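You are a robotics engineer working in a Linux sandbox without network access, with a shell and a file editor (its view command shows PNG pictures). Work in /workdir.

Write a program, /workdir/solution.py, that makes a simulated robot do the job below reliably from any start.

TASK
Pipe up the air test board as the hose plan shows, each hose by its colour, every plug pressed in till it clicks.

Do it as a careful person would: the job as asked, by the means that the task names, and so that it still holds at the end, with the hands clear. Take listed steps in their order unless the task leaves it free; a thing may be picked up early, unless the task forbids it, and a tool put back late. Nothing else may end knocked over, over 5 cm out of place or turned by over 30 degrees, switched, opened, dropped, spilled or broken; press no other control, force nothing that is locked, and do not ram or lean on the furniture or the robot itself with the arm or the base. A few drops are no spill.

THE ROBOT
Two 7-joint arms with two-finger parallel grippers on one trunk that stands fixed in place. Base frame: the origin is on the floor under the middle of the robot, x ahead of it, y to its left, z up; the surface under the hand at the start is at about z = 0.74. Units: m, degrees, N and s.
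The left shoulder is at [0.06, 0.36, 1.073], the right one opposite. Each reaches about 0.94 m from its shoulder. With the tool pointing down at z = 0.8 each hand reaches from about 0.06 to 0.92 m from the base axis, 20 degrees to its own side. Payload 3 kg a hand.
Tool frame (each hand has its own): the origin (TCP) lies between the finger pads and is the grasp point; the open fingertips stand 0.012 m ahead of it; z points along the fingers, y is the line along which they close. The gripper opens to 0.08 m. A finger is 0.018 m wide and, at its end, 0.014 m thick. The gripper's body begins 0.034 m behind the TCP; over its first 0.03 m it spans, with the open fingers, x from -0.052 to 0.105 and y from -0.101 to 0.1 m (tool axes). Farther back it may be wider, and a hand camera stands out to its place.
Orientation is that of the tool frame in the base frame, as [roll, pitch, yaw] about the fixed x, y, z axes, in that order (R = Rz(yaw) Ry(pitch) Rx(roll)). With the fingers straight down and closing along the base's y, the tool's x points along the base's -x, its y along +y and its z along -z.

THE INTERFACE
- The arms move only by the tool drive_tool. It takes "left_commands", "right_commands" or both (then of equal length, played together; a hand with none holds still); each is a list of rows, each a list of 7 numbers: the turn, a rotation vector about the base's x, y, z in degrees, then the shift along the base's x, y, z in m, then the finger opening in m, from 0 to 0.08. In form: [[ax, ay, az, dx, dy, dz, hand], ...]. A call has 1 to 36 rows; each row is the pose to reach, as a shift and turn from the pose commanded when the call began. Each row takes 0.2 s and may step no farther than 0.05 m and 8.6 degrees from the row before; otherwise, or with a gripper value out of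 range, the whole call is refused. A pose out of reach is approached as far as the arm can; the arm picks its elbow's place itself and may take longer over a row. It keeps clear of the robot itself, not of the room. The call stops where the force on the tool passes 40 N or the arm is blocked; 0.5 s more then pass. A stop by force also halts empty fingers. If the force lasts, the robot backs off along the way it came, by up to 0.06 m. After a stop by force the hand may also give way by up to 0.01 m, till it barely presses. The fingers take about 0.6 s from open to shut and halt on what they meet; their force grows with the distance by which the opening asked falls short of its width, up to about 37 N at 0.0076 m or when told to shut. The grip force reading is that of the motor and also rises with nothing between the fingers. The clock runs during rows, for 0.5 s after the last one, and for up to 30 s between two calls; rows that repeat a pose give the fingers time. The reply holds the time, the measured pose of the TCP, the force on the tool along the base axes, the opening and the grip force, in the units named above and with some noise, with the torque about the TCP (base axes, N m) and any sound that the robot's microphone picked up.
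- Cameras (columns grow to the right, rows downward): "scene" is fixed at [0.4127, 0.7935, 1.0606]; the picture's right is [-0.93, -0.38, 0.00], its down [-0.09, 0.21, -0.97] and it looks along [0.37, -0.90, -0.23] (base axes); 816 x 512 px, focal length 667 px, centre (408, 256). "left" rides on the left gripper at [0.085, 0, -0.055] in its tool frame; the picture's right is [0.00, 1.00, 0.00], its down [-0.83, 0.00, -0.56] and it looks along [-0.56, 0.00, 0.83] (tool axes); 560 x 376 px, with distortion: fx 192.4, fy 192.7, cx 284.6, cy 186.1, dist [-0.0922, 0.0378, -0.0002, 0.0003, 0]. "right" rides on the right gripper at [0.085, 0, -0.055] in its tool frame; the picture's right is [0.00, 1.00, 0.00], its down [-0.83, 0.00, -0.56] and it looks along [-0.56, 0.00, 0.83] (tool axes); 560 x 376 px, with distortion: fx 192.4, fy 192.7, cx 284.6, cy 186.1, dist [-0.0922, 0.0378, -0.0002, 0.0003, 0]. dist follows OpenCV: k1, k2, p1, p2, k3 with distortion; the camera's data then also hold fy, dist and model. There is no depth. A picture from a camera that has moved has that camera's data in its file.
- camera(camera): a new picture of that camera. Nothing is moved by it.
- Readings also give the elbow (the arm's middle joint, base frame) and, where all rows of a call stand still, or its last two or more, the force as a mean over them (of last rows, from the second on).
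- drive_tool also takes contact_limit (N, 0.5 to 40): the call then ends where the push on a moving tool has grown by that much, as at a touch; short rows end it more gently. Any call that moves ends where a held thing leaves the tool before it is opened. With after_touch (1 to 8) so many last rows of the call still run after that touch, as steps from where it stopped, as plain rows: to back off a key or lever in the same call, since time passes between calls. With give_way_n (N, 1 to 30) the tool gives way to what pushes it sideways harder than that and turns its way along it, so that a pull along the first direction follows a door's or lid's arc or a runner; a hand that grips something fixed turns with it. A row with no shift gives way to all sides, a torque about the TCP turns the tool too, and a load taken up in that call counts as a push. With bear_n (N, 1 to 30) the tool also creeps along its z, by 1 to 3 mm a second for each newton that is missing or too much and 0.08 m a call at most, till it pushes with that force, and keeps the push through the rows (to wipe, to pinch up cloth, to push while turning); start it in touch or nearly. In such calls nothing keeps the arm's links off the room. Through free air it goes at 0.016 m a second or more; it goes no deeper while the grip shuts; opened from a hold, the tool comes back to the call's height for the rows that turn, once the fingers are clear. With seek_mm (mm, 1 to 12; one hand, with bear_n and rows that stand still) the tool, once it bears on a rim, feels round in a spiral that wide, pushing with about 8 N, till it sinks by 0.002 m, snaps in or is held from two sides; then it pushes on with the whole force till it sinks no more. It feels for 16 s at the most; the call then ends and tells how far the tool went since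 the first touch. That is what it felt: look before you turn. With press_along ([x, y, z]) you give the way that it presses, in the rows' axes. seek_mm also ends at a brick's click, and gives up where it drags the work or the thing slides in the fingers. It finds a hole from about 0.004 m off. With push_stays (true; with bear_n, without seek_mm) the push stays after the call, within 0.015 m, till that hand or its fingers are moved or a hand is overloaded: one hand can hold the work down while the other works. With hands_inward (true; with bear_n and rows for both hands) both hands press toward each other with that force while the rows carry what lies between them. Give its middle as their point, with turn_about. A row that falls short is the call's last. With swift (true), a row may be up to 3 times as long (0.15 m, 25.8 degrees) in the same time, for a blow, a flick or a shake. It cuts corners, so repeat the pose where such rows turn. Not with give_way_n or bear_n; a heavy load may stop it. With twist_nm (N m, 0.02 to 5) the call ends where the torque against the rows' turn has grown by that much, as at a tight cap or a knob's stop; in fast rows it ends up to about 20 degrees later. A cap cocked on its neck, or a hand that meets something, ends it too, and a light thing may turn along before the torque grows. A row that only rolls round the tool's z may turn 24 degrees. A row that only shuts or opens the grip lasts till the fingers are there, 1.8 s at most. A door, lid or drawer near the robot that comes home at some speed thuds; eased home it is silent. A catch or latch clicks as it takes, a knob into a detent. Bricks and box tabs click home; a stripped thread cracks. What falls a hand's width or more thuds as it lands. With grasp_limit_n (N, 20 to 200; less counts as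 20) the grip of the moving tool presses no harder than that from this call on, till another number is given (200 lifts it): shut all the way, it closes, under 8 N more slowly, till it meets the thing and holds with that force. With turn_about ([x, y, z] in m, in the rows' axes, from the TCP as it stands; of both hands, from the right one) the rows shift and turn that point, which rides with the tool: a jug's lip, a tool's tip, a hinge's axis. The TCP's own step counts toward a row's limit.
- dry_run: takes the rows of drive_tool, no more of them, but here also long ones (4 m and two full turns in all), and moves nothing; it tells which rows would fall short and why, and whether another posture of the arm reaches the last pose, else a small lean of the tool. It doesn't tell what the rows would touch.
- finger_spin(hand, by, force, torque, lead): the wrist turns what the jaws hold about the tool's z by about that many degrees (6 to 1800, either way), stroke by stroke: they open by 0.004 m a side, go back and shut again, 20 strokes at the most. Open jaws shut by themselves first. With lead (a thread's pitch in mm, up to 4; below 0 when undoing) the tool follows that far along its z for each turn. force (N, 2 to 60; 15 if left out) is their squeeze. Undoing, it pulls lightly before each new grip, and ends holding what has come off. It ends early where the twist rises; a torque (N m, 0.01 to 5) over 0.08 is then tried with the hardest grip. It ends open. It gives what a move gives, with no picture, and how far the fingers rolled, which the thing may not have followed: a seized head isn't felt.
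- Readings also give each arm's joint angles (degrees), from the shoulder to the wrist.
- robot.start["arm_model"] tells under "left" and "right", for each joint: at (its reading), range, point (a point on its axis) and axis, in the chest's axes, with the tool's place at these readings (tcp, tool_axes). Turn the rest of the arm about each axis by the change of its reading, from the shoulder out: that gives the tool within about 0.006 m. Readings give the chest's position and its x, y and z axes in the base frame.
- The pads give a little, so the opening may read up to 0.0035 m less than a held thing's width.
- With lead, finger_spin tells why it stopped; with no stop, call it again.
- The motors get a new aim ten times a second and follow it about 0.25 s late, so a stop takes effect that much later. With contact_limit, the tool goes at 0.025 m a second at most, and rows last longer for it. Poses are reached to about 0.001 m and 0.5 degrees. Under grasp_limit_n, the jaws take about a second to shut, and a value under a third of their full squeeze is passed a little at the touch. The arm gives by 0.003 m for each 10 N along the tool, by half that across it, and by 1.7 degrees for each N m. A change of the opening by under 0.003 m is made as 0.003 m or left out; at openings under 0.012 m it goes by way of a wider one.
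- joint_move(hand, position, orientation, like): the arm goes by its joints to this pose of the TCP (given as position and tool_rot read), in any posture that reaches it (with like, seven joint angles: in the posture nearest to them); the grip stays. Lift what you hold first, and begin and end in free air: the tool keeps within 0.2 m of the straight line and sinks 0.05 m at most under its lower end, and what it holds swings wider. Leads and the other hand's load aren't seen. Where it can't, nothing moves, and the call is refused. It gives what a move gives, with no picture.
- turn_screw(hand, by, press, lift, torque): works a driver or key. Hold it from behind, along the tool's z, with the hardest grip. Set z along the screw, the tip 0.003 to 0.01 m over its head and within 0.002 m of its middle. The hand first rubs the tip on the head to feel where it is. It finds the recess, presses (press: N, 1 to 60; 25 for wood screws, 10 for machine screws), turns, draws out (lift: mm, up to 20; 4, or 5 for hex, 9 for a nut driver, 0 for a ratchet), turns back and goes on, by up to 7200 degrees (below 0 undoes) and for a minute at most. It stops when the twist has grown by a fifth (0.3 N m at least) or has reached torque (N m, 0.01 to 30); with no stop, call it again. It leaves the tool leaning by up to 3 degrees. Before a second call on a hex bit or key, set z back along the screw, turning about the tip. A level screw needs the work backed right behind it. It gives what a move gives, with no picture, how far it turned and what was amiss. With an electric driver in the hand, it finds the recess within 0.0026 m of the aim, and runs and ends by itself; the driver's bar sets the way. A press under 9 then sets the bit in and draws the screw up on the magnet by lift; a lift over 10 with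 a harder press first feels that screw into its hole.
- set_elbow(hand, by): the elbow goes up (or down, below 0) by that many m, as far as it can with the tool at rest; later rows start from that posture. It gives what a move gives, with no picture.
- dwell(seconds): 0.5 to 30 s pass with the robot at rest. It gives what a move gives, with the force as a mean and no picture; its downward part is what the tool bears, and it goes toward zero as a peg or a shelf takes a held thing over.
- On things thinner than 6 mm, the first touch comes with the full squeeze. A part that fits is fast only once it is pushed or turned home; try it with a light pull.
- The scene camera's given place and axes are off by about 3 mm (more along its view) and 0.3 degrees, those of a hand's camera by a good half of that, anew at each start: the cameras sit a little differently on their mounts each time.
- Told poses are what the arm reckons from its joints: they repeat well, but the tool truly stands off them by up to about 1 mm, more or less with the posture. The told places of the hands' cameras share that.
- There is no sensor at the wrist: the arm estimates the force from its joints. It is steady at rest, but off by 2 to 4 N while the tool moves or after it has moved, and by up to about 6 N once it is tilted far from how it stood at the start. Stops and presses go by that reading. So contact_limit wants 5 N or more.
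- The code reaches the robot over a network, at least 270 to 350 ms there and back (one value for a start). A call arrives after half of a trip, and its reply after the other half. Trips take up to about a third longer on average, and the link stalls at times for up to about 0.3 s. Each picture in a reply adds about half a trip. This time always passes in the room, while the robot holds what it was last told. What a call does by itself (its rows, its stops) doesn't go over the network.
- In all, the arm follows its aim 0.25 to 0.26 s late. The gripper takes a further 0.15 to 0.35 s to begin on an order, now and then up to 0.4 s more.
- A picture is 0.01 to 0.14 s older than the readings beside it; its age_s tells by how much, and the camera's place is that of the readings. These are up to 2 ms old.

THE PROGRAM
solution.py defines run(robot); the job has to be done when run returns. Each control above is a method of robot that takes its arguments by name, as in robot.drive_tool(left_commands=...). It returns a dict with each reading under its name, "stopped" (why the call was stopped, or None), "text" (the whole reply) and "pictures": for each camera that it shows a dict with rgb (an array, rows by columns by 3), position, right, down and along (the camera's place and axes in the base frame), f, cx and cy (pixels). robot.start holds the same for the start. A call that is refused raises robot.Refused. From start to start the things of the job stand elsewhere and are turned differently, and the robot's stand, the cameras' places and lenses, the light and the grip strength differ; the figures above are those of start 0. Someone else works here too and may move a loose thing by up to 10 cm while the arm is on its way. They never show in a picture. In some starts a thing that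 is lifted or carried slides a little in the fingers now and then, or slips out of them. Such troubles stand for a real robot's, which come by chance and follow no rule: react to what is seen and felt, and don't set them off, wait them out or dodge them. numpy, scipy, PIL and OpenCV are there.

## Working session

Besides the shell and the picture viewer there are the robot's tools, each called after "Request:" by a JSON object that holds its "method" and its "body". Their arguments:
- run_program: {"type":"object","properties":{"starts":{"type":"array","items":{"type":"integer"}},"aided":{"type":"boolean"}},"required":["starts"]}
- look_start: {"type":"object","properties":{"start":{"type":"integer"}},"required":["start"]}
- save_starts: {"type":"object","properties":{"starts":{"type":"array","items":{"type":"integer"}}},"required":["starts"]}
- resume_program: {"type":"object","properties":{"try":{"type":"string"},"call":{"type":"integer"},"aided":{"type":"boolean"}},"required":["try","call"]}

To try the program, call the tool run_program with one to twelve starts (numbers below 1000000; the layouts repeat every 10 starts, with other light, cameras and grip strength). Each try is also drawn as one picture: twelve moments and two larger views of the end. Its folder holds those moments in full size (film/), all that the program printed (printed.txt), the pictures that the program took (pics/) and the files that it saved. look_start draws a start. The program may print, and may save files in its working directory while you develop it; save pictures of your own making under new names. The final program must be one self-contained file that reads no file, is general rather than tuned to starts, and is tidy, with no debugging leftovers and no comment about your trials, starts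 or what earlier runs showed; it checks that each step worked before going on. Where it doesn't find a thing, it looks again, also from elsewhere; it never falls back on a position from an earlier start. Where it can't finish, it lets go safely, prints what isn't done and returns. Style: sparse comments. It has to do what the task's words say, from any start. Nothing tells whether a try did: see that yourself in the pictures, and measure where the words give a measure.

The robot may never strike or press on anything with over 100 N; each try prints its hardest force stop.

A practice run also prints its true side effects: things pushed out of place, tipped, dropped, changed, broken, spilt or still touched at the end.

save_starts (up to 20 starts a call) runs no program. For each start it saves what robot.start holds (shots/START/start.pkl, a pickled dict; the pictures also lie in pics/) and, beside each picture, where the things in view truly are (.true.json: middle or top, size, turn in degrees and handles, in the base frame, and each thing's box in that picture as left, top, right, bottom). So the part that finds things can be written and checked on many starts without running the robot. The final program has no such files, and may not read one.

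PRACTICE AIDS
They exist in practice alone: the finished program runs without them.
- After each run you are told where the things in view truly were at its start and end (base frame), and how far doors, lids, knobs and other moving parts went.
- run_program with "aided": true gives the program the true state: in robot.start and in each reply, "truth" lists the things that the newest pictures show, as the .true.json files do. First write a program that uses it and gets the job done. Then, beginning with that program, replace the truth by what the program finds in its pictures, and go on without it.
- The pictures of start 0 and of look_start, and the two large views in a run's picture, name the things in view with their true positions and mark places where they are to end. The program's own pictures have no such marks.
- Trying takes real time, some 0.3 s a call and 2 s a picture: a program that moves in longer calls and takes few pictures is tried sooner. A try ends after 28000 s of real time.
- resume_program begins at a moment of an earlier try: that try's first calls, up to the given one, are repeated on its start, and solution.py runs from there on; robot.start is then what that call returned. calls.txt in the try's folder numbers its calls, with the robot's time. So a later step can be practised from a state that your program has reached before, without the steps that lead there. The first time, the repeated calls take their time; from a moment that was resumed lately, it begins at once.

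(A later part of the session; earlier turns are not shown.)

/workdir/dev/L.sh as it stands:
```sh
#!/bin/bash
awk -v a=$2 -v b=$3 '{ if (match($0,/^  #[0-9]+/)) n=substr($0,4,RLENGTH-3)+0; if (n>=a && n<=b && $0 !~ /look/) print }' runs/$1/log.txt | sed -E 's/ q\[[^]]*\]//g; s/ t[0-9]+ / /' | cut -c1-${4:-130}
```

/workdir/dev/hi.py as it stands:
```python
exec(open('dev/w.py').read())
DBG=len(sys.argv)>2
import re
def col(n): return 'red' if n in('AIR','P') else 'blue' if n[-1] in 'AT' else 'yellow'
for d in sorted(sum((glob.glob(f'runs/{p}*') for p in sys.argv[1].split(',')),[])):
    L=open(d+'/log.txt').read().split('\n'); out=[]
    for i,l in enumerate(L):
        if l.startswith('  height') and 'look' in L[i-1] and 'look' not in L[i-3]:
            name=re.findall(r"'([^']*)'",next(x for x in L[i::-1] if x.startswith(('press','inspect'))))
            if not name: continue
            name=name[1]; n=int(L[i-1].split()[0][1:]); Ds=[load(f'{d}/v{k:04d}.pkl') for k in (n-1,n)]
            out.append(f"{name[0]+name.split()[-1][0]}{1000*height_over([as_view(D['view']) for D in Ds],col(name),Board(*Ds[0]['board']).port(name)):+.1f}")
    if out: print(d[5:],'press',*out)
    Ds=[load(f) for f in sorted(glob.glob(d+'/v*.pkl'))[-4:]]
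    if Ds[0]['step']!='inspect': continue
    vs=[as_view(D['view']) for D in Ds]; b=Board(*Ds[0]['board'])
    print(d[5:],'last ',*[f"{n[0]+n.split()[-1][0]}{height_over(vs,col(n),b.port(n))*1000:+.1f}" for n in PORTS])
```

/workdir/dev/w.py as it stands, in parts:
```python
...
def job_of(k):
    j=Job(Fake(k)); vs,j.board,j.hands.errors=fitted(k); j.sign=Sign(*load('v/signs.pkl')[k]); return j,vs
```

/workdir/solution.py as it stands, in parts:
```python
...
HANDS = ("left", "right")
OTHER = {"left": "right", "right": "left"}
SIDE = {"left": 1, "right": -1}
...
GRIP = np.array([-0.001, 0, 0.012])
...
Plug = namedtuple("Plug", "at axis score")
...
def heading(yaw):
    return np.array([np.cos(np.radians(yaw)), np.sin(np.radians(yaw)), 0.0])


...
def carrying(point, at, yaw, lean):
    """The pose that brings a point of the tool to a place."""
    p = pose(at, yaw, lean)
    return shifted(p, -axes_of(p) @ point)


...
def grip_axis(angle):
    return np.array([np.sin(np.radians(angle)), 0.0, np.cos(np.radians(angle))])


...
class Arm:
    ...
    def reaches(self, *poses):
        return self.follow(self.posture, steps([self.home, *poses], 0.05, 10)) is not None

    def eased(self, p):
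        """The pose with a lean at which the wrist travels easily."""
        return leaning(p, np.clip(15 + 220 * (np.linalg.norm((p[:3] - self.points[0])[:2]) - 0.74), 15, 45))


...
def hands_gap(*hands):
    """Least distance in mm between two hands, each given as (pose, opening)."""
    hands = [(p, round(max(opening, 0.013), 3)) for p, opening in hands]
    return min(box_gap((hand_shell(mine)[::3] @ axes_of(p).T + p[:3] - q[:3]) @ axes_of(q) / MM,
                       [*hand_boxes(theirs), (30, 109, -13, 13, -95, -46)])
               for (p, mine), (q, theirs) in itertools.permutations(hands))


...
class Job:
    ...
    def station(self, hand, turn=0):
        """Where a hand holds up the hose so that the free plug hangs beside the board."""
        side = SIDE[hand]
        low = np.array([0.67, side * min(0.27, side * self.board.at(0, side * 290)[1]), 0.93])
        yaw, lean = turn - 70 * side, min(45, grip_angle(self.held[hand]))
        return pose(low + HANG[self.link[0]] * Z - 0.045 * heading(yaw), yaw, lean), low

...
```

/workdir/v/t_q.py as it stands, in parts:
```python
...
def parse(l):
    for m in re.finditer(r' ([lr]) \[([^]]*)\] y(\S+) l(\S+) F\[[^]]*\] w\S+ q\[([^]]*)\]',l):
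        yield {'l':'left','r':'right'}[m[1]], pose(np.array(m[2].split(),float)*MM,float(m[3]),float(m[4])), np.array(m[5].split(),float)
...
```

```bash
cd /workdir; cat runs/049_start149/printed.txt | tail; dev/L.sh 049_start149 279 345 | cut -c1-170; python3 dev/hi.py 049
```

```text
  #280 gap693 room199 need0 l [723.1 348.4 947.9] y90 l-34 F[0 2 1] w79.5 r [ 722.1 -472.   947.3] y-90 l-34 F[-1  0  0] w80.0 
  #283 gap582 room212 need0 l [642.8 288.5 988.5] y90 l-34 F[0 2 1] w79.5 r [ 641.9 -412.1  987.3] y-90 l-34 F[-1  0  1] w80.0 
  #286 gap634 room239 need0 l [773.3 418.1 988. ] y90 l-34 F[-1  1  0] w79.5 r [ 771.6 -542.1  987.3] y-90 l-34 F[-1  0  0] w80.0 
  #289 gap422 room181 need0 l [722.6 208.3 987.5] y90 l-34 F[0 2 1] w79.5 r [ 722.  -331.6  987.3] y-90 l-34 F[0 2 0] w80.0 
  #292 gap457 room211 need0 r [ 689.3 -460.3 1029. ] y0 l-0 F[0 0 1] w80.0 
  #293 gap516 room67 need0 l [678.3 447.6 813.8] y3 l0 F[-1  0 -2] w21.2 
  #295 gap727 room7 need0 l [682.9 445.1 754.2] y3 l0 F[ 0  0 -1] w13.0 
  #296 gap734 room7 need0 l [682.8 445.1 754.2] y3 l0 F[ 0  0 -1] w2.9 
catch ['right'] after #296
hoist ['left'] after #296
  #297 gap602 room32 need0 l [ 654.5  278.  1189.7] y-70 l45 F[0 0 0] w2.9 
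  #298 gap140 room135 need0 r [667.2 107.7 977.1] y50 l47 F[0 0 0] w49.9 
  #300 gap178 room113 need0 r [631.  195.9 922.1] y50 l47 F[-1  1  0] w49.9 
  #302 gap179 room113 need0 r [631.  195.7 922.2] y50 l47 F[-1  1  0] w49.9 
  #304 gap179 room113 need0 r [631.  195.8 922.2] y50 l47 F[-1  1  0] w49.9 
  sight [670.2 242.3 914.4] slant 0 aside 9 score 0.93
  #306 gap147 room109 need0 r [664.1 234.4 921.1] y50 l47 F[0 0 0] w40.0 
  #307 gap147 room110 need0 r [663.9 234.7 921.6] y50 l47 F[ 0  1 -1] w12.5 
let_go ['left'] after #307
  #308 gap77 room124 need261 l [ 654.8 -152.1 1160.5] y-80 l15 F[0 2 0] w2.6 r [ 653.8 -312.8 1189.5] y70 l15 F[0 1 1] w12.5 
  #309 gap82 room306 need0 l [ 637.   -53.5 1160.2] y-80 l15 F[-1 -1  0] w49.9 r [ 654.  -313.1 1190. ] y70 l45 F[0 1 0] w12.5 
catch ['left'] after #309
hoist ['right'] after #309
  #310 gap151 room121 need0 l [ 667.5 -142.4  977.8] y-50 l47 F[-1  1 -1] w49.9 
  #312 gap184 room89 need0 l [ 601.1 -210.2  937.6] y-50 l47 F[-1  1 -1] w49.9 
  #314 gap186 room89 need0 l [ 600.7 -210.1  937.4] y-50 l47 F[ 1  0 -1] w49.9 
  sight [ 648.3 -268.6  928.1] slant 3 aside -22 score 0.99
  #316 gap157 room88 need0 l [ 641.6 -260.6  934.6] y-50 l50 F[0 0 1] w44.9 
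  #317 gap157 room88 need0 l [ 641.8 -260.5  934.7] y-50 l50 F[0 0 1] w12.2 
insert ['left', 'GATE BACK'] after #317
pivot ['left'] after #317
  #318 gap46 room94 need269 l [722.5  11.  937.9] y-1 l17 F[ 1  0 -2] w12.2 r [ 773.4 -149.5 1008.5] y79 l32 F[-1  1  0] w12.5 
  #319 gap20 room36 need211 l [722.5  11.7 846.4] y-0 l10 F[ 1 -1 -2] w12.2 r [ 773.4 -118.8  917.2] y79 l32 F[-1  1  0] w12.5 
  #320 gap13 room2 need210 l [706.1  11.4 858. ] y-0 l10 F[ 1  0 -2] w12.5 
  #321 gap13 room21 need217 l [801.5  39.7 858.8] y20 l15 F[ 0 -1 -1] w12.5 r [830.3 -97.1 916.6] y70 l40 F[0 0 0] w12.5 
  measured False at [-6.  0. 15.] angle 15.0 side 0.0 tip [ 0.1  0.  37.7] score 1.00
  #324 gap14 room35 need190 l [801.7  40.3 879.3] y20 l15 F[ 1  0 -2] w12.5 r [830.2 -96.9 937. ] y70 l40 F[-1  0  0] w12.5 
  measured True at [-6.5 -0.3 18.3] angle 19.7 side -0.1 tip [ 1.4 -0.4 40.4] score 0.87
  #327 gap16 room23 need194 l [798.6  39.6 861.5] y20 l20 F[1 0 0] w12.5 r [ 829.7 -101.9  917. ] y70 l40 F[0 2 1] w12.5 
enter ['left', 'GATE BACK'] after #327
sweep ['left', 'GATE BACK'] after #327
  #328 gap20 room6 need231 l [798.2  38.6 839.1] y20 l20 F[ 1  0 -3] w12.5 r [ 830.  -116.9  917.3] y70 l40 F[0 2 0] w12.5 
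  #329 gap33 room15 need223 l [798.3  38.8 831.2] y20 l20 F[-2  1  5] w12.5 
press ['left', 'GATE BACK'] after #329
  #330 gap33 room3 need234 l [798.9  39.2 826.1] y20 l21 F[ 0  3 18] w12.5 
  #331 gap35 room0 need237 l [798.8  39.3 824.3] y20 l21 F[ 2  1 22] w12.5 
  #332 gap34 room-1 need240 l [798.5  39.4 819.5] y20 l21 F[ 4  0 14] w12.5  heard: snap
  #333 gap32 room-2 need226 l [798.9  39.3 820.1] y20 l20 F[-1 -1  1] w23.5 
  height -0.8
  #336 gap26 room13 need226 l [787.3 135.5 972.2] y20 l20 F[ 0 -1 -2] w23.5 
insert ['right', '1 B'] after #336
  #337 gap168 room144 need226 l [ 689.6  460.7 1030.1] y-0 l0 F[ 0  0 -1] w23.5 
  #338 gap168 room144 need226 l [ 689.6  460.1 1030.2] y-0 l0 F[-1  1 -2] w23.5 
  #339 gap316 room31 need262 r [653.1 -56.1 852.7] y5 l47 F[0 0 1] w12.5 
  #340 gap48 room67 need228 l [733.6  84.8 918. ] y-80 l32 F[0 1 1] w80.0 
  measured True at [ 0.4 -0.2 12.3] angle 41.4 side 0.0 tip [16.  -0.2 30. ] score 0.74
enter ['right', '1 B'] after #342
sweep ['right', '1 B'] after #342
  #343 gap47 room9 need239 l [733.6  99.9 917.5] y-80 l32 F[0 2 1] w80.0 r [654.4 -55.  832.9] y5 l42 F[1 0 1] w12.5 
  #344 gap58 room19 need224 r [654.9 -55.3 823.4] y5 l42 F[0 0 5] w12.5 
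press ['right', '1 B'] after #344
  #345 gap68 room3 need227 r [654.2 -55.4 816.4] y5 l43 F[ 4  0 21] w12.5  heard: snap
049_start149 press GB-0.7 1B-0.4 AA-0.4 PP-0.3
049_start149 last  SO-1.1 SB+0.4 GO-0.3 PO-0.2 PB+0.4 GB+0.2 1A-0.2 2A-0.2 3A+0.7 1B-0.2 2B-0.3 3B+0.0 AA-0.4 PP+0.2
```

```bash
cd /workdir && cat src/*.py > solution.py && python3 -c "import ast;ast.parse(open('solution.py').read())" && awk 'length>120' solution.py; python3 -m pyflakes solution.py 2>&1 | head; cp solution.py v/final_050.py; rm -rf v/src_050; cp -r src v/src_050; diff v/final_045.py solution.py | grep -c '^[<>]'; cat > /tmp/t.py <<'E'
exec(open('dev/w.py').read())
for k in range(10):
    j,vs=job_of(k); out=[]
    for col in ('blue','red'):
        j.link=(col,'AIR','P')
        for hand in HANDS:
            holder=OTHER[hand]; j.held[holder]=Plug(GRIP,grip_axis(90),0); high,low=j.station(holder); yaw=50*SIDE[holder]
            at = low + 0.11 * Z - 0.13 * heading(yaw) + 0.08 * heading(yaw + 90 * SIDE[hand]); p=carrying(GRIP,at,yaw,47)
            out.append((j.arms[hand].reaches(j.arms[hand].eased(p),p),round(hands_gap((p,0.05),(high,0)))))
    print(k,out)
E
python3 /tmp/t.py; sed -n '/def grasps/,/def close/p' solution.py
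```

```text
python3.13: No module named pyflakes
117
0 [(True, 174), (True, 174), (True, 123), (True, 123)]
1 [(True, 174), (True, 174), (True, 123), (True, 123)]
2 [(True, 174), (True, 174), (True, 123), (True, 123)]
3 [(True, 174), (True, 174), (True, 123), (True, 123)]
4 [(True, 174), (True, 174), (True, 123), (True, 123)]
5 [(True, 174), (True, 174), (True, 123), (True, 123)]
6 [(True, 174), (True, 174), (True, 123), (True, 123)]
7 [(True, 174), (True, 174), (True, 123), (True, 123)]
8 [(True, 174), (True, 174), (True, 123), (True, 123)]
9 [(True, 174), (True, 174), (True, 123), (True, 123)]
    def grasps(self, hand, view, colour, plug):
        """Ways to take a lying plug, or failing that its hose: (cost, pose, opening, grip)."""
        clutter = np.max([view.purity(c) for c in COLOURS], 0)
        ways = [(40 + 100 * distance + 30 * (1 + way @ plug.axis), at, yaw_of(way), 0, 0.013, 0)
                for at, way, distance in lying_strands(view, colour, plug.at)]
        if plug.score:
            ways += [(30 * (lean > -45) + 0.2 * abs(twist) + 500 * abs(aside),
                      plug.at - 0.004 * plug.axis + aside * np.cross(Z, plug.axis),
                      yaw_of(-plug.axis) + twist, lean, round(0.022 + 0.0002 * abs(twist), 3), 1)
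                     for lean in (-45, -20, 0) for twist in range(-30, 31, 10) for aside in (0, 0.002, -0.002)]
        for price, at, yaw, lean, opening, score in ways:
            height = 0.0015 + 0.012 * np.cos(np.radians(lean)) - 0.009 * np.sin(np.radians(lean))
            p = pose(np.r_[at[:2], TABLE + height] - heading(yaw) * lean * 0.004 / 45, wound(hand, yaw), lean)
            finger = np.arange(opening / 2 if score else 0.004, opening / 2 + 0.0145, MM)
            marks = grid(at, heading(yaw), heading(yaw + 90), np.arange(-11, 16) * MM, np.r_[finger, -finger])
            crowd = np.mean(view.sample(clutter, marks) > 0.65)
            yield price + 250 * crowd + 10 * abs(at[0] - 0.7), p, opening, Plug(GRIP, grip_axis(90 + lean), score)

    def best_grasp(self, choices):
        """The cheapest of (cost, pose, opening, grip, hand, ...) that has room and is in reach."""
        for choice in sorted(choices, key=lambda c: c[0]):
            p, opening, hand = choice[1], choice[2], choice[4]
            if self.room(p, opening) > 5 and self.arms[hand].reaches(shifted(p, 0.1 * Z), p):
                return choice
        return None

    def fetch(self, link):
        """Pick a hose for this link off the table."""
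        self.link, colour, choices = link, link[0], []
        for x, y, z in ((60, 410, 150), (-20, 350, 190), (110, 480, 190), (60, 270, 190)):
            for view in self.look_round(x, y, z, 90, -34):
                for plug in lying_plugs(view, colour, view.at, 0.35):
                    extra = 25 * (1 - uncovered(view, colour, plug)) if plug.score else 100
                    choices += [(cost + extra, *rest, view.hand, plug)
                                for cost, *rest in self.grasps(view.hand, view, colour, plug)]
            choice = self.best_grasp(choices)
            if choice and choice[-1].score:
                break
        if not choice:
            raise Trouble(f"no {colour} hose was found in reach")
        _, p, opening, _, hand, plug = choice
        self.go_home(OTHER[hand])
        for _ in range(3):
            self.move({hand: shifted(p, 0.06 * Z), "grip": {hand: opening + 0.008}, "wait": 1})
            view = self.hands.look(hand)
            near = [q for q in lying_plugs(view, colour, plug.at, 0.1)
                    if np.linalg.norm(q.at - plug.at) < (0.012 if plug.score else 0.025)]
            choice = self.best_grasp((*way, hand) for q in near for way in self.grasps(hand, view, colour, q))
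            if not choice:
                raise Trouble(f"the {colour} hose is not where it lay")
            steady, (_, p, opening, grip, _), plug = span_of(p, choice[1], 0.008, 12) < 1, choice, near[0]
            if steady:
                break
        self.move({hand: shifted(p, 0.025 * Z), "grip": {hand: opening}, "wait": 1},
                  {hand: p, "step": 0.008, "wait": 1})
        self.close(hand, grip)

    def close(self, hand, grip):
```

Request:
{"method": "run_program", "body": {"starts": [150,151,152,153,154,155,156,157,158,159,169,179], "aided": false}}

```text
start 150: the program ran to its end; ended at 1145 s after 410 calls; force stops 0; side effects: none; picture: runs/050_start150/film.png
truly, at the start (base frame, m): blue air hose middle [0.643, 0.302, 0.743]; blue hose plug middle [0.678, 0.207, 0.747], turned 31.0 degrees; blue hose plug middle [0.71, 0.226, 0.747], turned -150.0 degrees; blue air hose middle [0.732, -0.446, 0.743]; blue hose plug middle [0.703, -0.349, 0.747], turned 6.0 degrees; blue hose plug middle [0.741, -0.345, 0.747], turned -175.0 degrees; blue air hose middle [0.807, -0.415, 0.743]; blue hose plug middle [0.783, -0.317, 0.747], turned 3.0 degrees; blue hose plug middle [0.821, -0.315, 0.747], turned -178.0 degrees; yellow air hose middle [0.643, -0.453, 0.743]; yellow hose plug middle [0.613, -0.356, 0.747], turned -179.0 degrees; yellow hose plug middle [0.651, -0.352, 0.747], turned -176.0 degrees; yellow air hose middle [0.769, 0.268, 0.743]; yellow hose plug middle [0.765, 0.167, 0.747], turned 10.0 degrees; yellow hose plug middle [0.803, 0.172, 0.747], turned -173.0 degrees; yellow air hose middle [0.877, 0.311, 0.743]
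truly, at the end (base frame, m): blue air hose middle [0.766, 0.037, 0.856]; blue hose plug middle [0.706, -0.054, 0.808], turned -101.0 degrees; blue hose plug middle [0.812, 0.086, 0.808], turned 159.0 degrees; blue air hose middle [0.788, -0.117, 0.841]; blue hose plug middle [0.812, -0.034, 0.808], turned 20.0 degrees; blue hose plug middle [0.706, -0.166, 0.808], turned -67.0 degrees; blue air hose middle [0.792, -0.089, 0.841]; blue hose plug middle [0.812, -0.154, 0.808], turned 29.0 degrees; blue hose plug middle [0.706, -0.11, 0.808], turned -77.0 degrees; yellow air hose middle [0.756, -0.145, 0.854]; yellow hose plug middle [0.664, -0.166, 0.808], turned -92.0 degrees; yellow hose plug middle [0.812, -0.076, 0.808], turned 29.0 degrees; yellow air hose middle [0.766, -0.116, 0.854]; yellow hose plug middle [0.664, -0.11, 0.808], turned 174.0 degrees; yellow hose plug middle [0.812, -0.196, 0.808], turned -117.0 degrees; yellow air hose middle [0.773, -0.035, 0.858]
Trying again: the plug is not home in GATE BACK

start 151: the program ran to its end; ended at 1012 s after 333 calls; force stops 0; side effects: none; picture: runs/050_start151/film.png
truly, at the start (base frame, m): blue air hose middle [0.663, 0.309, 0.743]; blue hose plug middle [0.666, 0.208, 0.747], turned 13.0 degrees; blue hose plug middle [0.703, 0.216, 0.747], turned -168.0 degrees; blue air hose middle [0.681, -0.43, 0.744]; blue hose plug middle [0.709, -0.334, 0.747], turned 154.0 degrees; blue hose plug middle [0.737, -0.345, 0.747], turned 154.0 degrees; blue air hose middle [0.849, -0.392, 0.743]; blue hose plug middle [0.848, -0.291, 0.747], turned -10.0 degrees; blue hose plug middle [0.885, -0.298, 0.747], turned 169.0 degrees; yellow air hose middle [0.641, -0.405, 0.744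]; yellow hose plug middle [0.618, -0.304, 0.747], turned 5.0 degrees; yellow hose plug middle [0.65, -0.309, 0.747], turned 6.0 degrees; yellow air hose middle [0.796, 0.31, 0.743]; yellow hose plug middle [0.761, 0.215, 0.747], turned -7.0 degrees; yellow hose plug middle [0.798, 0.209, 0.747], turned 169.0 degrees; yellow air hose middle [0.862, 0.265, 0.743]
truly, at the end (base frame, m): blue air hose middle [0.776, -0.11, 0.814]; blue hose plug middle [0.812, -0.034, 0.808], turned -73.0 degrees; blue hose plug middle [0.706, -0.166, 0.808], turned 166.0 degrees; blue air hose middle [0.752, -0.16, 0.87]; blue hose plug middle [0.706, -0.11, 0.808], turned -116.0 degrees; blue hose plug middle [0.812, -0.154, 0.808], turned 26.0 degrees; blue air hose middle [0.797, -0.015, 0.833]; blue hose plug middle [0.706, -0.054, 0.808], turned -14.0 degrees; blue hose plug middle [0.812, 0.086, 0.808], turned -79.0 degrees; yellow air hose middle [0.737, -0.165, 0.88]; yellow hose plug middle [0.664, -0.11, 0.808], turned -94.0 degrees; yellow hose plug middle [0.812, -0.196, 0.808], turned 20.0 degrees; yellow air hose middle [0.753, -0.108, 0.873]; yellow hose plug middle [0.664, -0.166, 0.808], turned 167.0 degrees; yellow hose plug middle [0.812, -0.076, 0.808], turned -104.0 degrees; yellow air hose middle [0.773, -0.034, 0.837]

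start 152: the program ran to its end; ended at 1023 s after 338 calls; force stops 0; side effects: none; picture: runs/050_start152/film.png
truly, at the start (base frame, m): blue air hose middle [0.685, 0.319, 0.743]; blue hose plug middle [0.666, 0.219, 0.747], turned 0.0 degrees; blue hose plug middle [0.704, 0.219, 0.747], turned 179.0 degrees; blue air hose middle [0.723, -0.425, 0.743]; blue hose plug middle [0.702, -0.325, 0.747], turned 1.0 degrees; blue hose plug middle [0.74, -0.325, 0.747], turned -180.0 degrees; blue air hose middle [0.859, -0.424, 0.743]; blue hose plug middle [0.853, -0.322, 0.747], turned -7.0 degrees; blue hose plug middle [0.89, -0.327, 0.747], turned 172.0 degrees; yellow air hose middle [0.636, -0.396, 0.743]; yellow hose plug middle [0.616, -0.296, 0.747], turned 175.0 degrees; yellow hose plug middle [0.654, -0.296, 0.747], turned 178.0 degrees; yellow air hose middle [0.777, 0.27, 0.743]; yellow hose plug middle [0.746, 0.174, 0.747], turned -6.0 degrees; yellow hose plug middle [0.783, 0.168, 0.747], turned 171.0 degrees; yellow air hose middle [0.854, 0.281, 0.743]
truly, at the end (base frame, m): blue air hose middle [0.757, 0.031, 0.85]; blue hose plug middle [0.706, -0.054, 0.808], turned -108.0 degrees; blue hose plug middle [0.812, 0.086, 0.808], turned 162.0 degrees; blue air hose middle [0.75, -0.072, 0.835]; blue hose plug middle [0.812, -0.034, 0.808], turned 33.0 degrees; blue hose plug middle [0.706, -0.166, 0.808], turned -71.0 degrees; blue air hose middle [0.791, -0.097, 0.824]; blue hose plug middle [0.812, -0.154, 0.808], turned 27.0 degrees; blue hose plug middle [0.706, -0.11, 0.808], turned -65.0 degrees; yellow air hose middle [0.756, -0.141, 0.858]; yellow hose plug middle [0.664, -0.166, 0.808], turned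 -93.0 degrees; yellow hose plug middle [0.812, -0.076, 0.808], turned 43.0 degrees; yellow air hose middle [0.769, -0.117, 0.857]; yellow hose plug middle [0.664, -0.11, 0.807], turned 175.0 degrees; yellow hose plug middle [0.812, -0.196, 0.808], turned -118.0 degrees; yellow air hose middle [0.773, -0.036, 0.857]

start 153: the program ran to its end; ended at 1013 s after 340 calls; force stops 0; side effects: none; picture: runs/050_start153/film.png
truly, at the start (base frame, m): blue air hose middle [0.69, 0.296, 0.743]; blue hose plug middle [0.664, 0.198, 0.747], turned -4.0 degrees; blue hose plug middle [0.702, 0.196, 0.747], turned 175.0 degrees; blue air hose middle [0.719, -0.393, 0.743]; blue hose plug middle [0.701, -0.287, 0.747], turned 3.0 degrees; blue hose plug middle [0.739, -0.3, 0.747], turned -176.0 degrees; blue air hose middle [0.823, -0.433, 0.746]; blue hose plug middle [0.809, -0.336, 0.747], turned -168.0 degrees; blue hose plug middle [0.846, -0.336, 0.748], turned -177.0 degrees; yellow air hose middle [0.632, -0.423, 0.743]; yellow hose plug middle [0.616, -0.323, 0.747], turned 173.0 degrees; yellow hose plug middle [0.654, -0.324, 0.747], turned 176.0 degrees; yellow air hose middle [0.768, 0.303, 0.743]; yellow hose plug middle [0.757, 0.202, 0.747], turned 7.0 degrees; yellow hose plug middle [0.795, 0.205, 0.747], turned -176.0 degrees; yellow air hose middle [0.852, 0.295, 0.743]
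truly, at the end (base frame, m): blue air hose middle [0.758, 0.032, 0.846]; blue hose plug middle [0.706, -0.054, 0.808], turned -105.0 degrees; blue hose plug middle [0.812, 0.086, 0.808], turned 161.0 degrees; blue air hose middle [0.748, -0.071, 0.843]; blue hose plug middle [0.812, -0.034, 0.808], turned 34.0 degrees; blue hose plug middle [0.706, -0.166, 0.808], turned -68.0 degrees; blue air hose middle [0.753, -0.161, 0.863]; blue hose plug middle [0.812, -0.154, 0.808], turned -154.0 degrees; blue hose plug middle [0.706, -0.11, 0.808], turned 81.0 degrees; yellow air hose middle [0.756, -0.142, 0.852]; yellow hose plug middle [0.664, -0.166, 0.808], turned -99.0 degrees; yellow hose plug middle [0.812, -0.076, 0.808], turned 37.0 degrees; yellow air hose middle [0.768, -0.121, 0.866]; yellow hose plug middle [0.664, -0.11, 0.808], turned 174.0 degrees; yellow hose plug middle [0.812, -0.196, 0.808], turned -128.0 degrees; yellow air hose middle [0.773, -0.031, 0.834]

start 154: the program ran to its end; ended at 1022 s after 353 calls; force stops 0; side effects: none; picture: runs/050_start154/film.png
truly, at the start (base frame, m): blue air hose middle [0.702, 0.344, 0.743]; blue hose plug middle [0.656, 0.254, 0.747], turned -16.0 degrees; blue hose plug middle [0.692, 0.243, 0.747], turned 163.0 degrees; blue air hose middle [0.735, -0.393, 0.743]; blue hose plug middle [0.7, -0.297, 0.747], turned 10.0 degrees; blue hose plug middle [0.738, -0.291, 0.747], turned -172.0 degrees; blue air hose middle [0.836, -0.328, 0.743]; blue hose plug middle [0.872, -0.233, 0.747], turned -31.0 degrees; blue hose plug middle [0.905, -0.253, 0.747], turned 148.0 degrees; yellow air hose middle [0.663, -0.385, 0.743]; yellow hose plug middle [0.622, -0.293, 0.747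], turned -172.0 degrees; yellow hose plug middle [0.659, -0.284, 0.747], turned -170.0 degrees; yellow air hose middle [0.787, 0.352, 0.743]; yellow hose plug middle [0.752, 0.257, 0.747], turned -7.0 degrees; yellow hose plug middle [0.79, 0.25, 0.747], turned 169.0 degrees; yellow air hose middle [0.88, 0.319, 0.743]
truly, at the end (base frame, m): blue air hose middle [0.759, 0.086, 0.833]; blue hose plug middle [0.706, -0.004, 0.808], turned -103.0 degrees; blue hose plug middle [0.812, 0.136, 0.808], turned 151.0 degrees; blue air hose middle [0.8, -0.081, 0.836]; blue hose plug middle [0.706, -0.116, 0.808], turned 6.0 degrees; blue hose plug middle [0.812, 0.016, 0.808], turned -72.0 degrees; blue air hose middle [0.792, -0.039, 0.843]; blue hose plug middle [0.812, -0.104, 0.808], turned 26.0 degrees; blue hose plug middle [0.706, -0.06, 0.808], turned -65.0 degrees; yellow air hose middle [0.757, -0.09, 0.857]; yellow hose plug middle [0.664, -0.116, 0.808], turned -90.0 degrees; yellow hose plug middle [0.812, -0.026, 0.808], turned 29.0 degrees; yellow air hose middle [0.769, -0.066, 0.857]; yellow hose plug middle [0.664, -0.06, 0.808], turned 173.0 degrees; yellow hose plug middle [0.812, -0.146, 0.808], turned -116.0 degrees; yellow air hose middle [0.774, 0.015, 0.858]

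start 155: the program ran to its end; ended at 1030 s after 347 calls; force stops 0; side effects: none; picture: runs/050_start155/film.png
truly, at the start (base frame, m): blue air hose middle [0.646, 0.312, 0.743]; blue hose plug middle [0.646, 0.211, 0.747], turned 11.0 degrees; blue hose plug middle [0.683, 0.219, 0.747], turned -170.0 degrees; blue air hose middle [0.691, -0.407, 0.743]; blue hose plug middle [0.687, -0.305, 0.747], turned -8.0 degrees; blue hose plug middle [0.725, -0.311, 0.747], turned 171.0 degrees; blue air hose middle [0.824, -0.388, 0.743]; blue hose plug middle [0.79, -0.293, 0.747], turned 9.0 degrees; blue hose plug middle [0.828, -0.287, 0.747], turned -172.0 degrees; yellow air hose middle [0.576, -0.41, 0.743]; yellow hose plug middle [0.562, -0.31, 0.747], turned 172.0 degrees; yellow hose plug middle [0.6, -0.312, 0.747], turned 175.0 degrees; yellow air hose middle [0.746, 0.315, 0.743]; yellow hose plug middle [0.758, 0.214, 0.747], turned 19.0 degrees; yellow hose plug middle [0.794, 0.225, 0.747], turned -164.0 degrees; yellow air hose middle [0.848, 0.275, 0.743]
truly, at the end (base frame, m): blue air hose middle [0.758, 0.031, 0.851]; blue hose plug middle [0.706, -0.054, 0.808], turned -96.0 degrees; blue hose plug middle [0.812, 0.086, 0.808], turned 154.0 degrees; blue air hose middle [0.75, -0.072, 0.833]; blue hose plug middle [0.812, -0.034, 0.808], turned 33.0 degrees; blue hose plug middle [0.706, -0.166, 0.808], turned -60.0 degrees; blue air hose middle [0.795, -0.094, 0.839]; blue hose plug middle [0.812, -0.154, 0.808], turned 26.0 degrees; blue hose plug middle [0.706, -0.11, 0.808], turned -69.0 degrees; yellow air hose middle [0.737, -0.169, 0.876]; yellow hose plug middle [0.664, -0.11, 0.808], turned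 -91.0 degrees; yellow hose plug middle [0.812, -0.196, 0.808], turned 12.0 degrees; yellow air hose middle [0.747, -0.092, 0.831]; yellow hose plug middle [0.664, -0.166, 0.808], turned 169.0 degrees; yellow hose plug middle [0.812, -0.076, 0.808], turned -105.0 degrees; yellow air hose middle [0.771, -0.037, 0.849]

start 156: the program ran to its end; ended at 1009 s after 341 calls; force stops 0; side effects: none; picture: runs/050_start156/film.png
truly, at the start (base frame, m): blue air hose middle [0.703, 0.381, 0.743]; blue hose plug middle [0.677, 0.283, 0.747], turned -4.0 degrees; blue hose plug middle [0.714, 0.28, 0.747], turned 175.0 degrees; blue air hose middle [0.688, -0.356, 0.743]; blue hose plug middle [0.662, -0.257, 0.747], turned 4.0 degrees; blue hose plug middle [0.7, -0.255, 0.747], turned -177.0 degrees; blue air hose middle [0.832, -0.399, 0.743]; blue hose plug middle [0.779, -0.312, 0.747], turned 21.0 degrees; blue hose plug middle [0.815, -0.299, 0.747], turned -160.0 degrees; yellow air hose middle [0.545, -0.331, 0.743]; yellow hose plug middle [0.574, -0.234, 0.747], turned -28.0 degrees; yellow hose plug middle [0.608, -0.251, 0.747], turned -27.0 degrees; yellow air hose middle [0.774, 0.334, 0.743]; yellow hose plug middle [0.751, 0.235, 0.747], turned -1.0 degrees; yellow hose plug middle [0.789, 0.233, 0.747], turned 176.0 degrees; yellow air hose middle [0.833, 0.359, 0.743]
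truly, at the end (base frame, m): blue air hose middle [0.757, 0.081, 0.851]; blue hose plug middle [0.706, -0.004, 0.808], turned -107.0 degrees; blue hose plug middle [0.812, 0.136, 0.808], turned 151.0 degrees; blue air hose middle [0.79, -0.065, 0.874]; blue hose plug middle [0.812, 0.016, 0.808], turned -108.0 degrees; blue hose plug middle [0.706, -0.116, 0.808], turned 6.0 degrees; blue air hose middle [0.794, -0.041, 0.854]; blue hose plug middle [0.812, -0.104, 0.808], turned 35.0 degrees; blue hose plug middle [0.706, -0.06, 0.808], turned -67.0 degrees; yellow air hose middle [0.737, -0.114, 0.883]; yellow hose plug middle [0.664, -0.06, 0.808], turned -107.0 degrees; yellow hose plug middle [0.812, -0.146, 0.808], turned 19.0 degrees; yellow air hose middle [0.719, -0.037, 0.845]; yellow hose plug middle [0.664, -0.116, 0.808], turned 167.0 degrees; yellow hose plug middle [0.812, -0.026, 0.808], turned -103.0 degrees; yellow air hose middle [0.773, 0.017, 0.857]

start 157: the program ran to its end; ended at 1109 s after 382 calls; force stops 0; side effects: none; picture: runs/050_start157/film.png
truly, at the start (base frame, m): blue air hose middle [0.67, 0.375, 0.743]; blue hose plug middle [0.667, 0.274, 0.747], turned 10.0 degrees; blue hose plug middle [0.705, 0.281, 0.747], turned -171.0 degrees; blue air hose middle [0.673, -0.294, 0.745]; blue hose plug middle [0.699, -0.197, 0.747], turned 153.0 degrees; blue hose plug middle [0.735, -0.211, 0.747], turned 155.0 degrees; blue air hose middle [0.811, -0.295, 0.743]; blue hose plug middle [0.828, -0.195, 0.747], turned -20.0 degrees; blue hose plug middle [0.864, -0.208, 0.747], turned 159.0 degrees; yellow air hose middle [0.665, -0.315, 0.745]; yellow hose plug middle [0.595, -0.245, 0.747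], turned 32.0 degrees; yellow hose plug middle [0.621, -0.223, 0.747], turned 18.0 degrees; yellow air hose middle [0.775, 0.417, 0.743]; yellow hose plug middle [0.759, 0.317, 0.747], turned 4.0 degrees; yellow hose plug middle [0.797, 0.318, 0.747], turned -179.0 degrees; yellow air hose middle [0.869, 0.391, 0.743]
truly, at the end (base frame, m): blue air hose middle [0.758, 0.021, 0.821]; blue hose plug middle [0.706, -0.066, 0.808], turned -88.0 degrees; blue hose plug middle [0.812, 0.066, 0.808], turned 160.0 degrees; blue air hose middle [0.752, -0.059, 0.872]; blue hose plug middle [0.706, -0.01, 0.808], turned -100.0 degrees; blue hose plug middle [0.812, -0.054, 0.808], turned 25.0 degrees; blue air hose middle [0.797, 0.086, 0.832]; blue hose plug middle [0.706, 0.046, 0.808], turned -13.0 degrees; blue hose plug middle [0.812, 0.186, 0.808], turned -72.0 degrees; yellow air hose middle [0.737, -0.065, 0.88]; yellow hose plug middle [0.664, -0.01, 0.808], turned -91.0 degrees; yellow hose plug middle [0.812, -0.096, 0.808], turned 17.0 degrees; yellow air hose middle [0.771, -0.05, 0.833]; yellow hose plug middle [0.812, 0.024, 0.808], turned -162.0 degrees; yellow hose plug middle [0.664, -0.066, 0.808], turned -120.0 degrees; yellow air hose middle [0.771, 0.067, 0.837]
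Trying again: the plug is not home in SLIDE BACK

start 158: the program ran to its end; ended at 1037 s after 342 calls; force stops 0; side effects: none; picture: runs/050_start158/film.png
truly, at the start (base frame, m): blue air hose middle [0.723, 0.229, 0.743]; blue hose plug middle [0.677, 0.14, 0.747], turned 161.0 degrees; blue hose plug middle [0.712, 0.128, 0.747], turned 162.0 degrees; blue air hose middle [0.706, -0.492, 0.743]; blue hose plug middle [0.705, -0.391, 0.747], turned -10.0 degrees; blue hose plug middle [0.743, -0.398, 0.747], turned 169.0 degrees; blue air hose middle [0.787, -0.463, 0.743]; blue hose plug middle [0.812, -0.365, 0.747], turned -25.0 degrees; blue hose plug middle [0.847, -0.381, 0.747], turned 154.0 degrees; yellow air hose middle [0.6, -0.447, 0.743]; yellow hose plug middle [0.617, -0.348, 0.747], turned 154.0 degrees; yellow hose plug middle [0.653, -0.361, 0.747], turned 157.0 degrees; yellow air hose middle [0.791, 0.223, 0.743]; yellow hose plug middle [0.76, 0.126, 0.747], turned -5.0 degrees; yellow hose plug middle [0.798, 0.123, 0.747], turned 173.0 degrees; yellow air hose middle [0.852, 0.238, 0.743]
truly, at the end (base frame, m): blue air hose middle [0.761, -0.021, 0.823]; blue hose plug middle [0.706, -0.104, 0.808], turned -103.0 degrees; blue hose plug middle [0.812, 0.036, 0.808], turned 146.0 degrees; blue air hose middle [0.751, -0.128, 0.826]; blue hose plug middle [0.812, -0.084, 0.808], turned 32.0 degrees; blue hose plug middle [0.706, -0.216, 0.808], turned -70.0 degrees; blue air hose middle [0.791, -0.147, 0.824]; blue hose plug middle [0.812, -0.204, 0.808], turned 34.0 degrees; blue hose plug middle [0.706, -0.16, 0.808], turned -74.0 degrees; yellow air hose middle [0.756, -0.192, 0.858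]; yellow hose plug middle [0.664, -0.216, 0.808], turned -96.0 degrees; yellow hose plug middle [0.812, -0.126, 0.808], turned 38.0 degrees; yellow air hose middle [0.767, -0.17, 0.865]; yellow hose plug middle [0.664, -0.16, 0.808], turned 170.0 degrees; yellow hose plug middle [0.812, -0.246, 0.808], turned -120.0 degrees; yellow air hose middle [0.748, -0.048, 0.884]

start 159: the program ran to its end; ended at 816 s after 281 calls; force stops 0; side effects: none; picture: runs/050_start159/film.png
truly, at the start (base frame, m): blue air hose middle [0.678, 0.269, 0.743]; blue hose plug middle [0.672, 0.168, 0.747], turned 8.0 degrees; blue hose plug middle [0.71, 0.174, 0.747], turned -173.0 degrees; blue air hose middle [0.669, -0.443, 0.743]; blue hose plug middle [0.675, -0.342, 0.747], turned -14.0 degrees; blue hose plug middle [0.712, -0.351, 0.747], turned 165.0 degrees; blue air hose middle [0.834, -0.409, 0.743]; blue hose plug middle [0.776, -0.326, 0.747], turned 25.0 degrees; blue hose plug middle [0.811, -0.31, 0.747], turned -157.0 degrees; yellow air hose middle [0.599, -0.387, 0.743]; yellow hose plug middle [0.56, -0.294, 0.747], turned -173.0 degrees; yellow hose plug middle [0.597, -0.286, 0.747], turned -171.0 degrees; yellow air hose middle [0.763, 0.325, 0.744]; yellow hose plug middle [0.757, 0.225, 0.747], turned -176.0 degrees; yellow hose plug middle [0.776, 0.226, 0.747], turned 180.0 degrees; yellow air hose middle [0.801, 0.333, 0.744]
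truly, at the end (base frame, m): blue air hose middle [0.778, -0.115, 0.821]; blue hose plug middle [0.812, -0.034, 0.808], turned -70.0 degrees; blue hose plug middle [0.706, -0.166, 0.808], turned 166.0 degrees; blue air hose middle [0.673, -0.444, 0.743]; blue hose plug middle [0.697, -0.348, 0.747], turned -23.0 degrees; blue hose plug middle [0.713, -0.351, 0.747], turned 164.0 degrees; blue air hose middle [0.8, -0.014, 0.848]; blue hose plug middle [0.706, -0.054, 0.808], turned -4.0 degrees; blue hose plug middle [0.812, 0.086, 0.808], turned -75.0 degrees; yellow air hose middle [0.756, -0.138, 0.866]; yellow hose plug middle [0.664, -0.166, 0.808], turned -97.0 degrees; yellow hose plug middle [0.812, -0.076, 0.808], turned 41.0 degrees; yellow air hose middle [0.764, 0.325, 0.744]; yellow hose plug middle [0.758, 0.225, 0.747], turned -177.0 degrees; yellow hose plug middle [0.776, 0.226, 0.747], turned 179.0 degrees; yellow air hose middle [0.801, 0.334, 0.744]
Trying again: the blue hose is not where it lay
Trying again: the blue hose is not where it lay
Trying again: the blue hose is not where it lay
Trying again: the blue hose is not where it lay
Trying again: the blue hose is not where it lay
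Trying again: the blue hose is not where it lay
Trying again: the blue hose is not where it lay
Trying again: the blue hose is not where it lay
Trying again: the blue hose is not where it lay
Trying again: the blue hose is not where it lay
Trying again: the blue hose is not where it lay
Trying again: the blue hose is not where it lay
Not done: the blue hose from 2 A to PUSHER OUT.
Not done: the yellow hose from 2 B to PUSHER BACK.
Not done: the yellow hose from 1 B to GATE BACK.
Not done: the red hose from P to AIR.

start 169: the program ran to its end; ended at 1112 s after 367 calls; force stops 1, the hardest at 40 N; side effects: none; picture: runs/050_start169/film.png
truly, at the start (base frame, m): blue air hose middle [0.678, 0.269, 0.743]; blue hose plug middle [0.672, 0.168, 0.747], turned 8.0 degrees; blue hose plug middle [0.71, 0.174, 0.747], turned -173.0 degrees; blue air hose middle [0.669, -0.443, 0.743]; blue hose plug middle [0.675, -0.342, 0.747], turned -14.0 degrees; blue hose plug middle [0.712, -0.351, 0.747], turned 165.0 degrees; blue air hose middle [0.834, -0.409, 0.743]; blue hose plug middle [0.776, -0.326, 0.747], turned 25.0 degrees; blue hose plug middle [0.811, -0.31, 0.747], turned -157.0 degrees; yellow air hose middle [0.599, -0.387, 0.743]; yellow hose plug middle [0.56, -0.294, 0.747], turned -173.0 degrees; yellow hose plug middle [0.597, -0.286, 0.747], turned -171.0 degrees; yellow air hose middle [0.763, 0.325, 0.744]; yellow hose plug middle [0.757, 0.225, 0.747], turned -176.0 degrees; yellow hose plug middle [0.776, 0.226, 0.747], turned 180.0 degrees; yellow air hose middle [0.801, 0.333, 0.744]
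truly, at the end (base frame, m): blue air hose middle [0.787, -0.123, 0.823]; blue hose plug middle [0.812, -0.034, 0.808], turned -73.0 degrees; blue hose plug middle [0.706, -0.166, 0.808], turned 173.0 degrees; blue air hose middle [0.785, -0.098, 0.872]; blue hose plug middle [0.706, -0.11, 0.808], turned -173.0 degrees; blue hose plug middle [0.812, -0.154, 0.808], turned 168.0 degrees; blue air hose middle [0.798, -0.015, 0.843]; blue hose plug middle [0.706, -0.054, 0.808], turned -5.0 degrees; blue hose plug middle [0.812, 0.086, 0.808], turned -84.0 degrees; yellow air hose middle [0.755, -0.143, 0.858]; yellow hose plug middle [0.664, -0.166, 0.808], turned -95.0 degrees; yellow hose plug middle [0.812, -0.076, 0.808], turned 43.0 degrees; yellow air hose middle [0.758, -0.027, 0.876]; yellow hose plug middle [0.664, -0.054, 0.808], turned -25.0 degrees; yellow hose plug middle [0.812, 0.044, 0.808], turned 26.0 degrees; yellow air hose middle [0.766, -0.119, 0.867]
Trying again: stopped in row 7

start 179: the program ran to its end; ended at 1039 s after 358 calls; force stops 0; side effects: none; picture: runs/050_start179/film.png
truly, at the start (base frame, m): blue air hose middle [0.678, 0.269, 0.743]; blue hose plug middle [0.672, 0.168, 0.747], turned 8.0 degrees; blue hose plug middle [0.71, 0.174, 0.747], turned -173.0 degrees; blue air hose middle [0.669, -0.443, 0.743]; blue hose plug middle [0.675, -0.342, 0.747], turned -14.0 degrees; blue hose plug middle [0.712, -0.351, 0.747], turned 165.0 degrees; blue air hose middle [0.834, -0.409, 0.743]; blue hose plug middle [0.776, -0.326, 0.747], turned 25.0 degrees; blue hose plug middle [0.811, -0.31, 0.747], turned -157.0 degrees; yellow air hose middle [0.599, -0.387, 0.743]; yellow hose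 plug middle [0.56, -0.294, 0.747], turned -173.0 degrees; yellow hose plug middle [0.597, -0.286, 0.747], turned -171.0 degrees; yellow air hose middle [0.763, 0.325, 0.744]; yellow hose plug middle [0.757, 0.225, 0.747], turned -176.0 degrees; yellow hose plug middle [0.776, 0.226, 0.747], turned 180.0 degrees; yellow air hose middle [0.801, 0.333, 0.744]
truly, at the end (base frame, m): blue air hose middle [0.793, -0.122, 0.823]; blue hose plug middle [0.812, -0.034, 0.808], turned -68.0 degrees; blue hose plug middle [0.706, -0.166, 0.808], turned 176.0 degrees; blue air hose middle [0.742, 0.035, 0.833]; blue hose plug middle [0.812, 0.086, 0.808], turned -118.0 degrees; blue hose plug middle [0.706, -0.054, 0.808], turned -6.0 degrees; blue air hose middle [0.791, -0.088, 0.84]; blue hose plug middle [0.812, -0.154, 0.808], turned 32.0 degrees; blue hose plug middle [0.706, -0.11, 0.808], turned -65.0 degrees; yellow air hose middle [0.756, -0.142, 0.857]; yellow hose plug middle [0.664, -0.166, 0.808], turned -96.0 degrees; yellow hose plug middle [0.812, -0.076, 0.808], turned 37.0 degrees; yellow air hose middle [0.761, -0.027, 0.872]; yellow hose plug middle [0.664, -0.054, 0.808], turned -23.0 degrees; yellow hose plug middle [0.812, 0.044, 0.808], turned 9.0 degrees; yellow air hose middle [0.768, -0.117, 0.858]
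```

```bash
cd /workdir; ls runs/050_start159/pics | grep png | tr '\n' ' ' | cut -c1-2500; echo; sed -n '135,175p' runs/050_start159/calls.txt | cut -c1-200; cat dev/ver.py
```

```text
000_left.png 000_right.png 000_scene.png 002_left.png 003_right.png 006_left.png 007_right.png 012_left.png 013_right.png 016_left.png 017_right.png 021_left.png 030_right.png 032_right.png 034_right.png 045_left.png 046_right.png 052_left.png 053_right.png 062_left.png 063_right.png 069_left.png 070_right.png 078_left.png 079_right.png 082_right.png 090_left.png 092_left.png 094_left.png 104_left.png 105_right.png 112_left.png 113_right.png 120_left.png 121_right.png 127_left.png 128_right.png 134_left.png 135_right.png 141_left.png 142_right.png 145_right.png 152_left.png 154_left.png 156_left.png 162_left.png 163_right.png 170_left.png 171_right.png 178_left.png 179_right.png 184_left.png 185_right.png 191_left.png 192_right.png 195_right.png 201_left.png 202_right.png 205_right.png 212_left.png 213_right.png 216_right.png 225_left.png 226_right.png 229_right.png 236_left.png 237_right.png 240_right.png 246_left.png 247_right.png 250_right.png 260_left.png 261_right.png 264_right.png 269_left.png 270_right.png 274_right.png 279_left.png 280_right.png 283_right.png 285_right.png 294_left.png 295_right.png 298_right.png 304_left.png 305_right.png 308_right.png 313_left.png 314_right.png 317_right.png 

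135 398.7 s drive_tool
136 401.5 s drive_tool
137 401.8 s camera
138 402.3 s camera
139 412.2 s drive_tool
140 415.3 s drive_tool
141 417.0 s joint_move
142 428.8 s drive_tool
143 433.5 s drive_tool
144 433.9 s camera
145 434.4 s camera
146 440.9 s drive_tool
147 443.1 s drive_tool
148 445.4 s drive_tool
149 448.0 s drive_tool
150 448.4 s camera
151 448.9 s camera
152 459.1 s drive_tool
153 463.3 s drive_tool
154 465.6 s joint_move
155 469.5 s drive_tool
156 469.9 s camera
157 470.4 s camera
158 475.1 s drive_tool
159 477.7 s drive_tool
160 478.1 s camera
161 479.9 s drive_tool
162 486.4 s drive_tool
163 492.5 s drive_tool
164 496.4 s drive_tool
165 496.7 s camera
166 497.2 s camera
167 501.9 s drive_tool
168 504.5 s drive_tool
169 504.9 s camera
170 506.8 s drive_tool
171 513.3 s drive_tool
172 519.2 s drive_tool
173 520.5 s joint_move
174 524.4 s drive_tool
175 524.7 s camera
# ver.py RUNPREFIX : heights of all 14 plugs in the last four pictures of plain runs
exec(open('dev/w.py').read())
def col(n): return 'red' if n in('AIR','P') else 'blue' if n[-1] in 'AT' else 'yellow'
def view_of(f):
    p=json.load(open(f)); p['rgb']=cv2.imread(f[:-5]+'.png')[...,::-1]; hand=f[:-5].split('_')[-1]
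    if hand=='scene': return View(p)
    v=View(p,hand); M=np.array([[0,1,0],[-0.829,0,-0.559],[-0.559,0,0.829]]); A=v.axes.T@M
    v.blinds=[(v.at-A@np.array([0.085,0,-0.055]),A,0.08)]; return v
def scored(views, colour, port):
    box={}; ff=fit_plug
    def g(*a,**k): box['f']=r=ff(*a,**k); return r
    globals()['fit_plug']=g; height_over(views,colour,port); globals()['fit_plug']=ff
    f=box['f']; return (f.at-port-SEAT*Z)[2], f.score
def final(d):
    fs=[f for f in sorted(glob.glob(d+'/pics/*.json')) if not f.split('/')[-1].startswith('000')]
    first=[view_of(f) for f in fs[:6]]; b=spot_board(first[:2]); E={h:np.zeros(6) for h in HANDS}
    for r in (0.007,0.003): b,E,m=adjust(first,b,E,r)
    return [v.correct(E[v.hand]) for v in map(view_of,fs[-4:])], b
if __name__=='__main__':
    ims=[]
    for d in sorted(sum((glob.glob(f'runs/{p}*') for p in sys.argv[1].split(',')),[])):
        vs,b=final(d); r={n:scored(vs,col(n),b.port(n)) for n in PORTS}
        opened=set().union(*[find_mouths(v,b,PORTS,0.002).keys() for v in vs])
        print(d[5:],*[f"{n[0]+n.split()[-1][0]}{h*1000:+.1f}{'?' if s<0.3 else ''}" for n,(h,s) in r.items()],'open',opened or '-')
        for v in vs[2:3]:
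            uv=v.project(np.array([b.port(n)+z*Z for n in PORTS for z in (-0.01,0.04)])); lo=(uv.min(0)-14).clip(0).astype(int); hi=(uv.max(0)+14).astype(int)
            im=cv2.resize(img(v)[lo[1]:hi[1],lo[0]:hi[0]][::-1,::-1],None,fx=2,fy=2,interpolation=cv2.INTER_CUBIC); cv2.putText(im,d[9:],(4,14),0,0.5,(0,255,0),1); ims.append(im)
    tile(ims,4)
```

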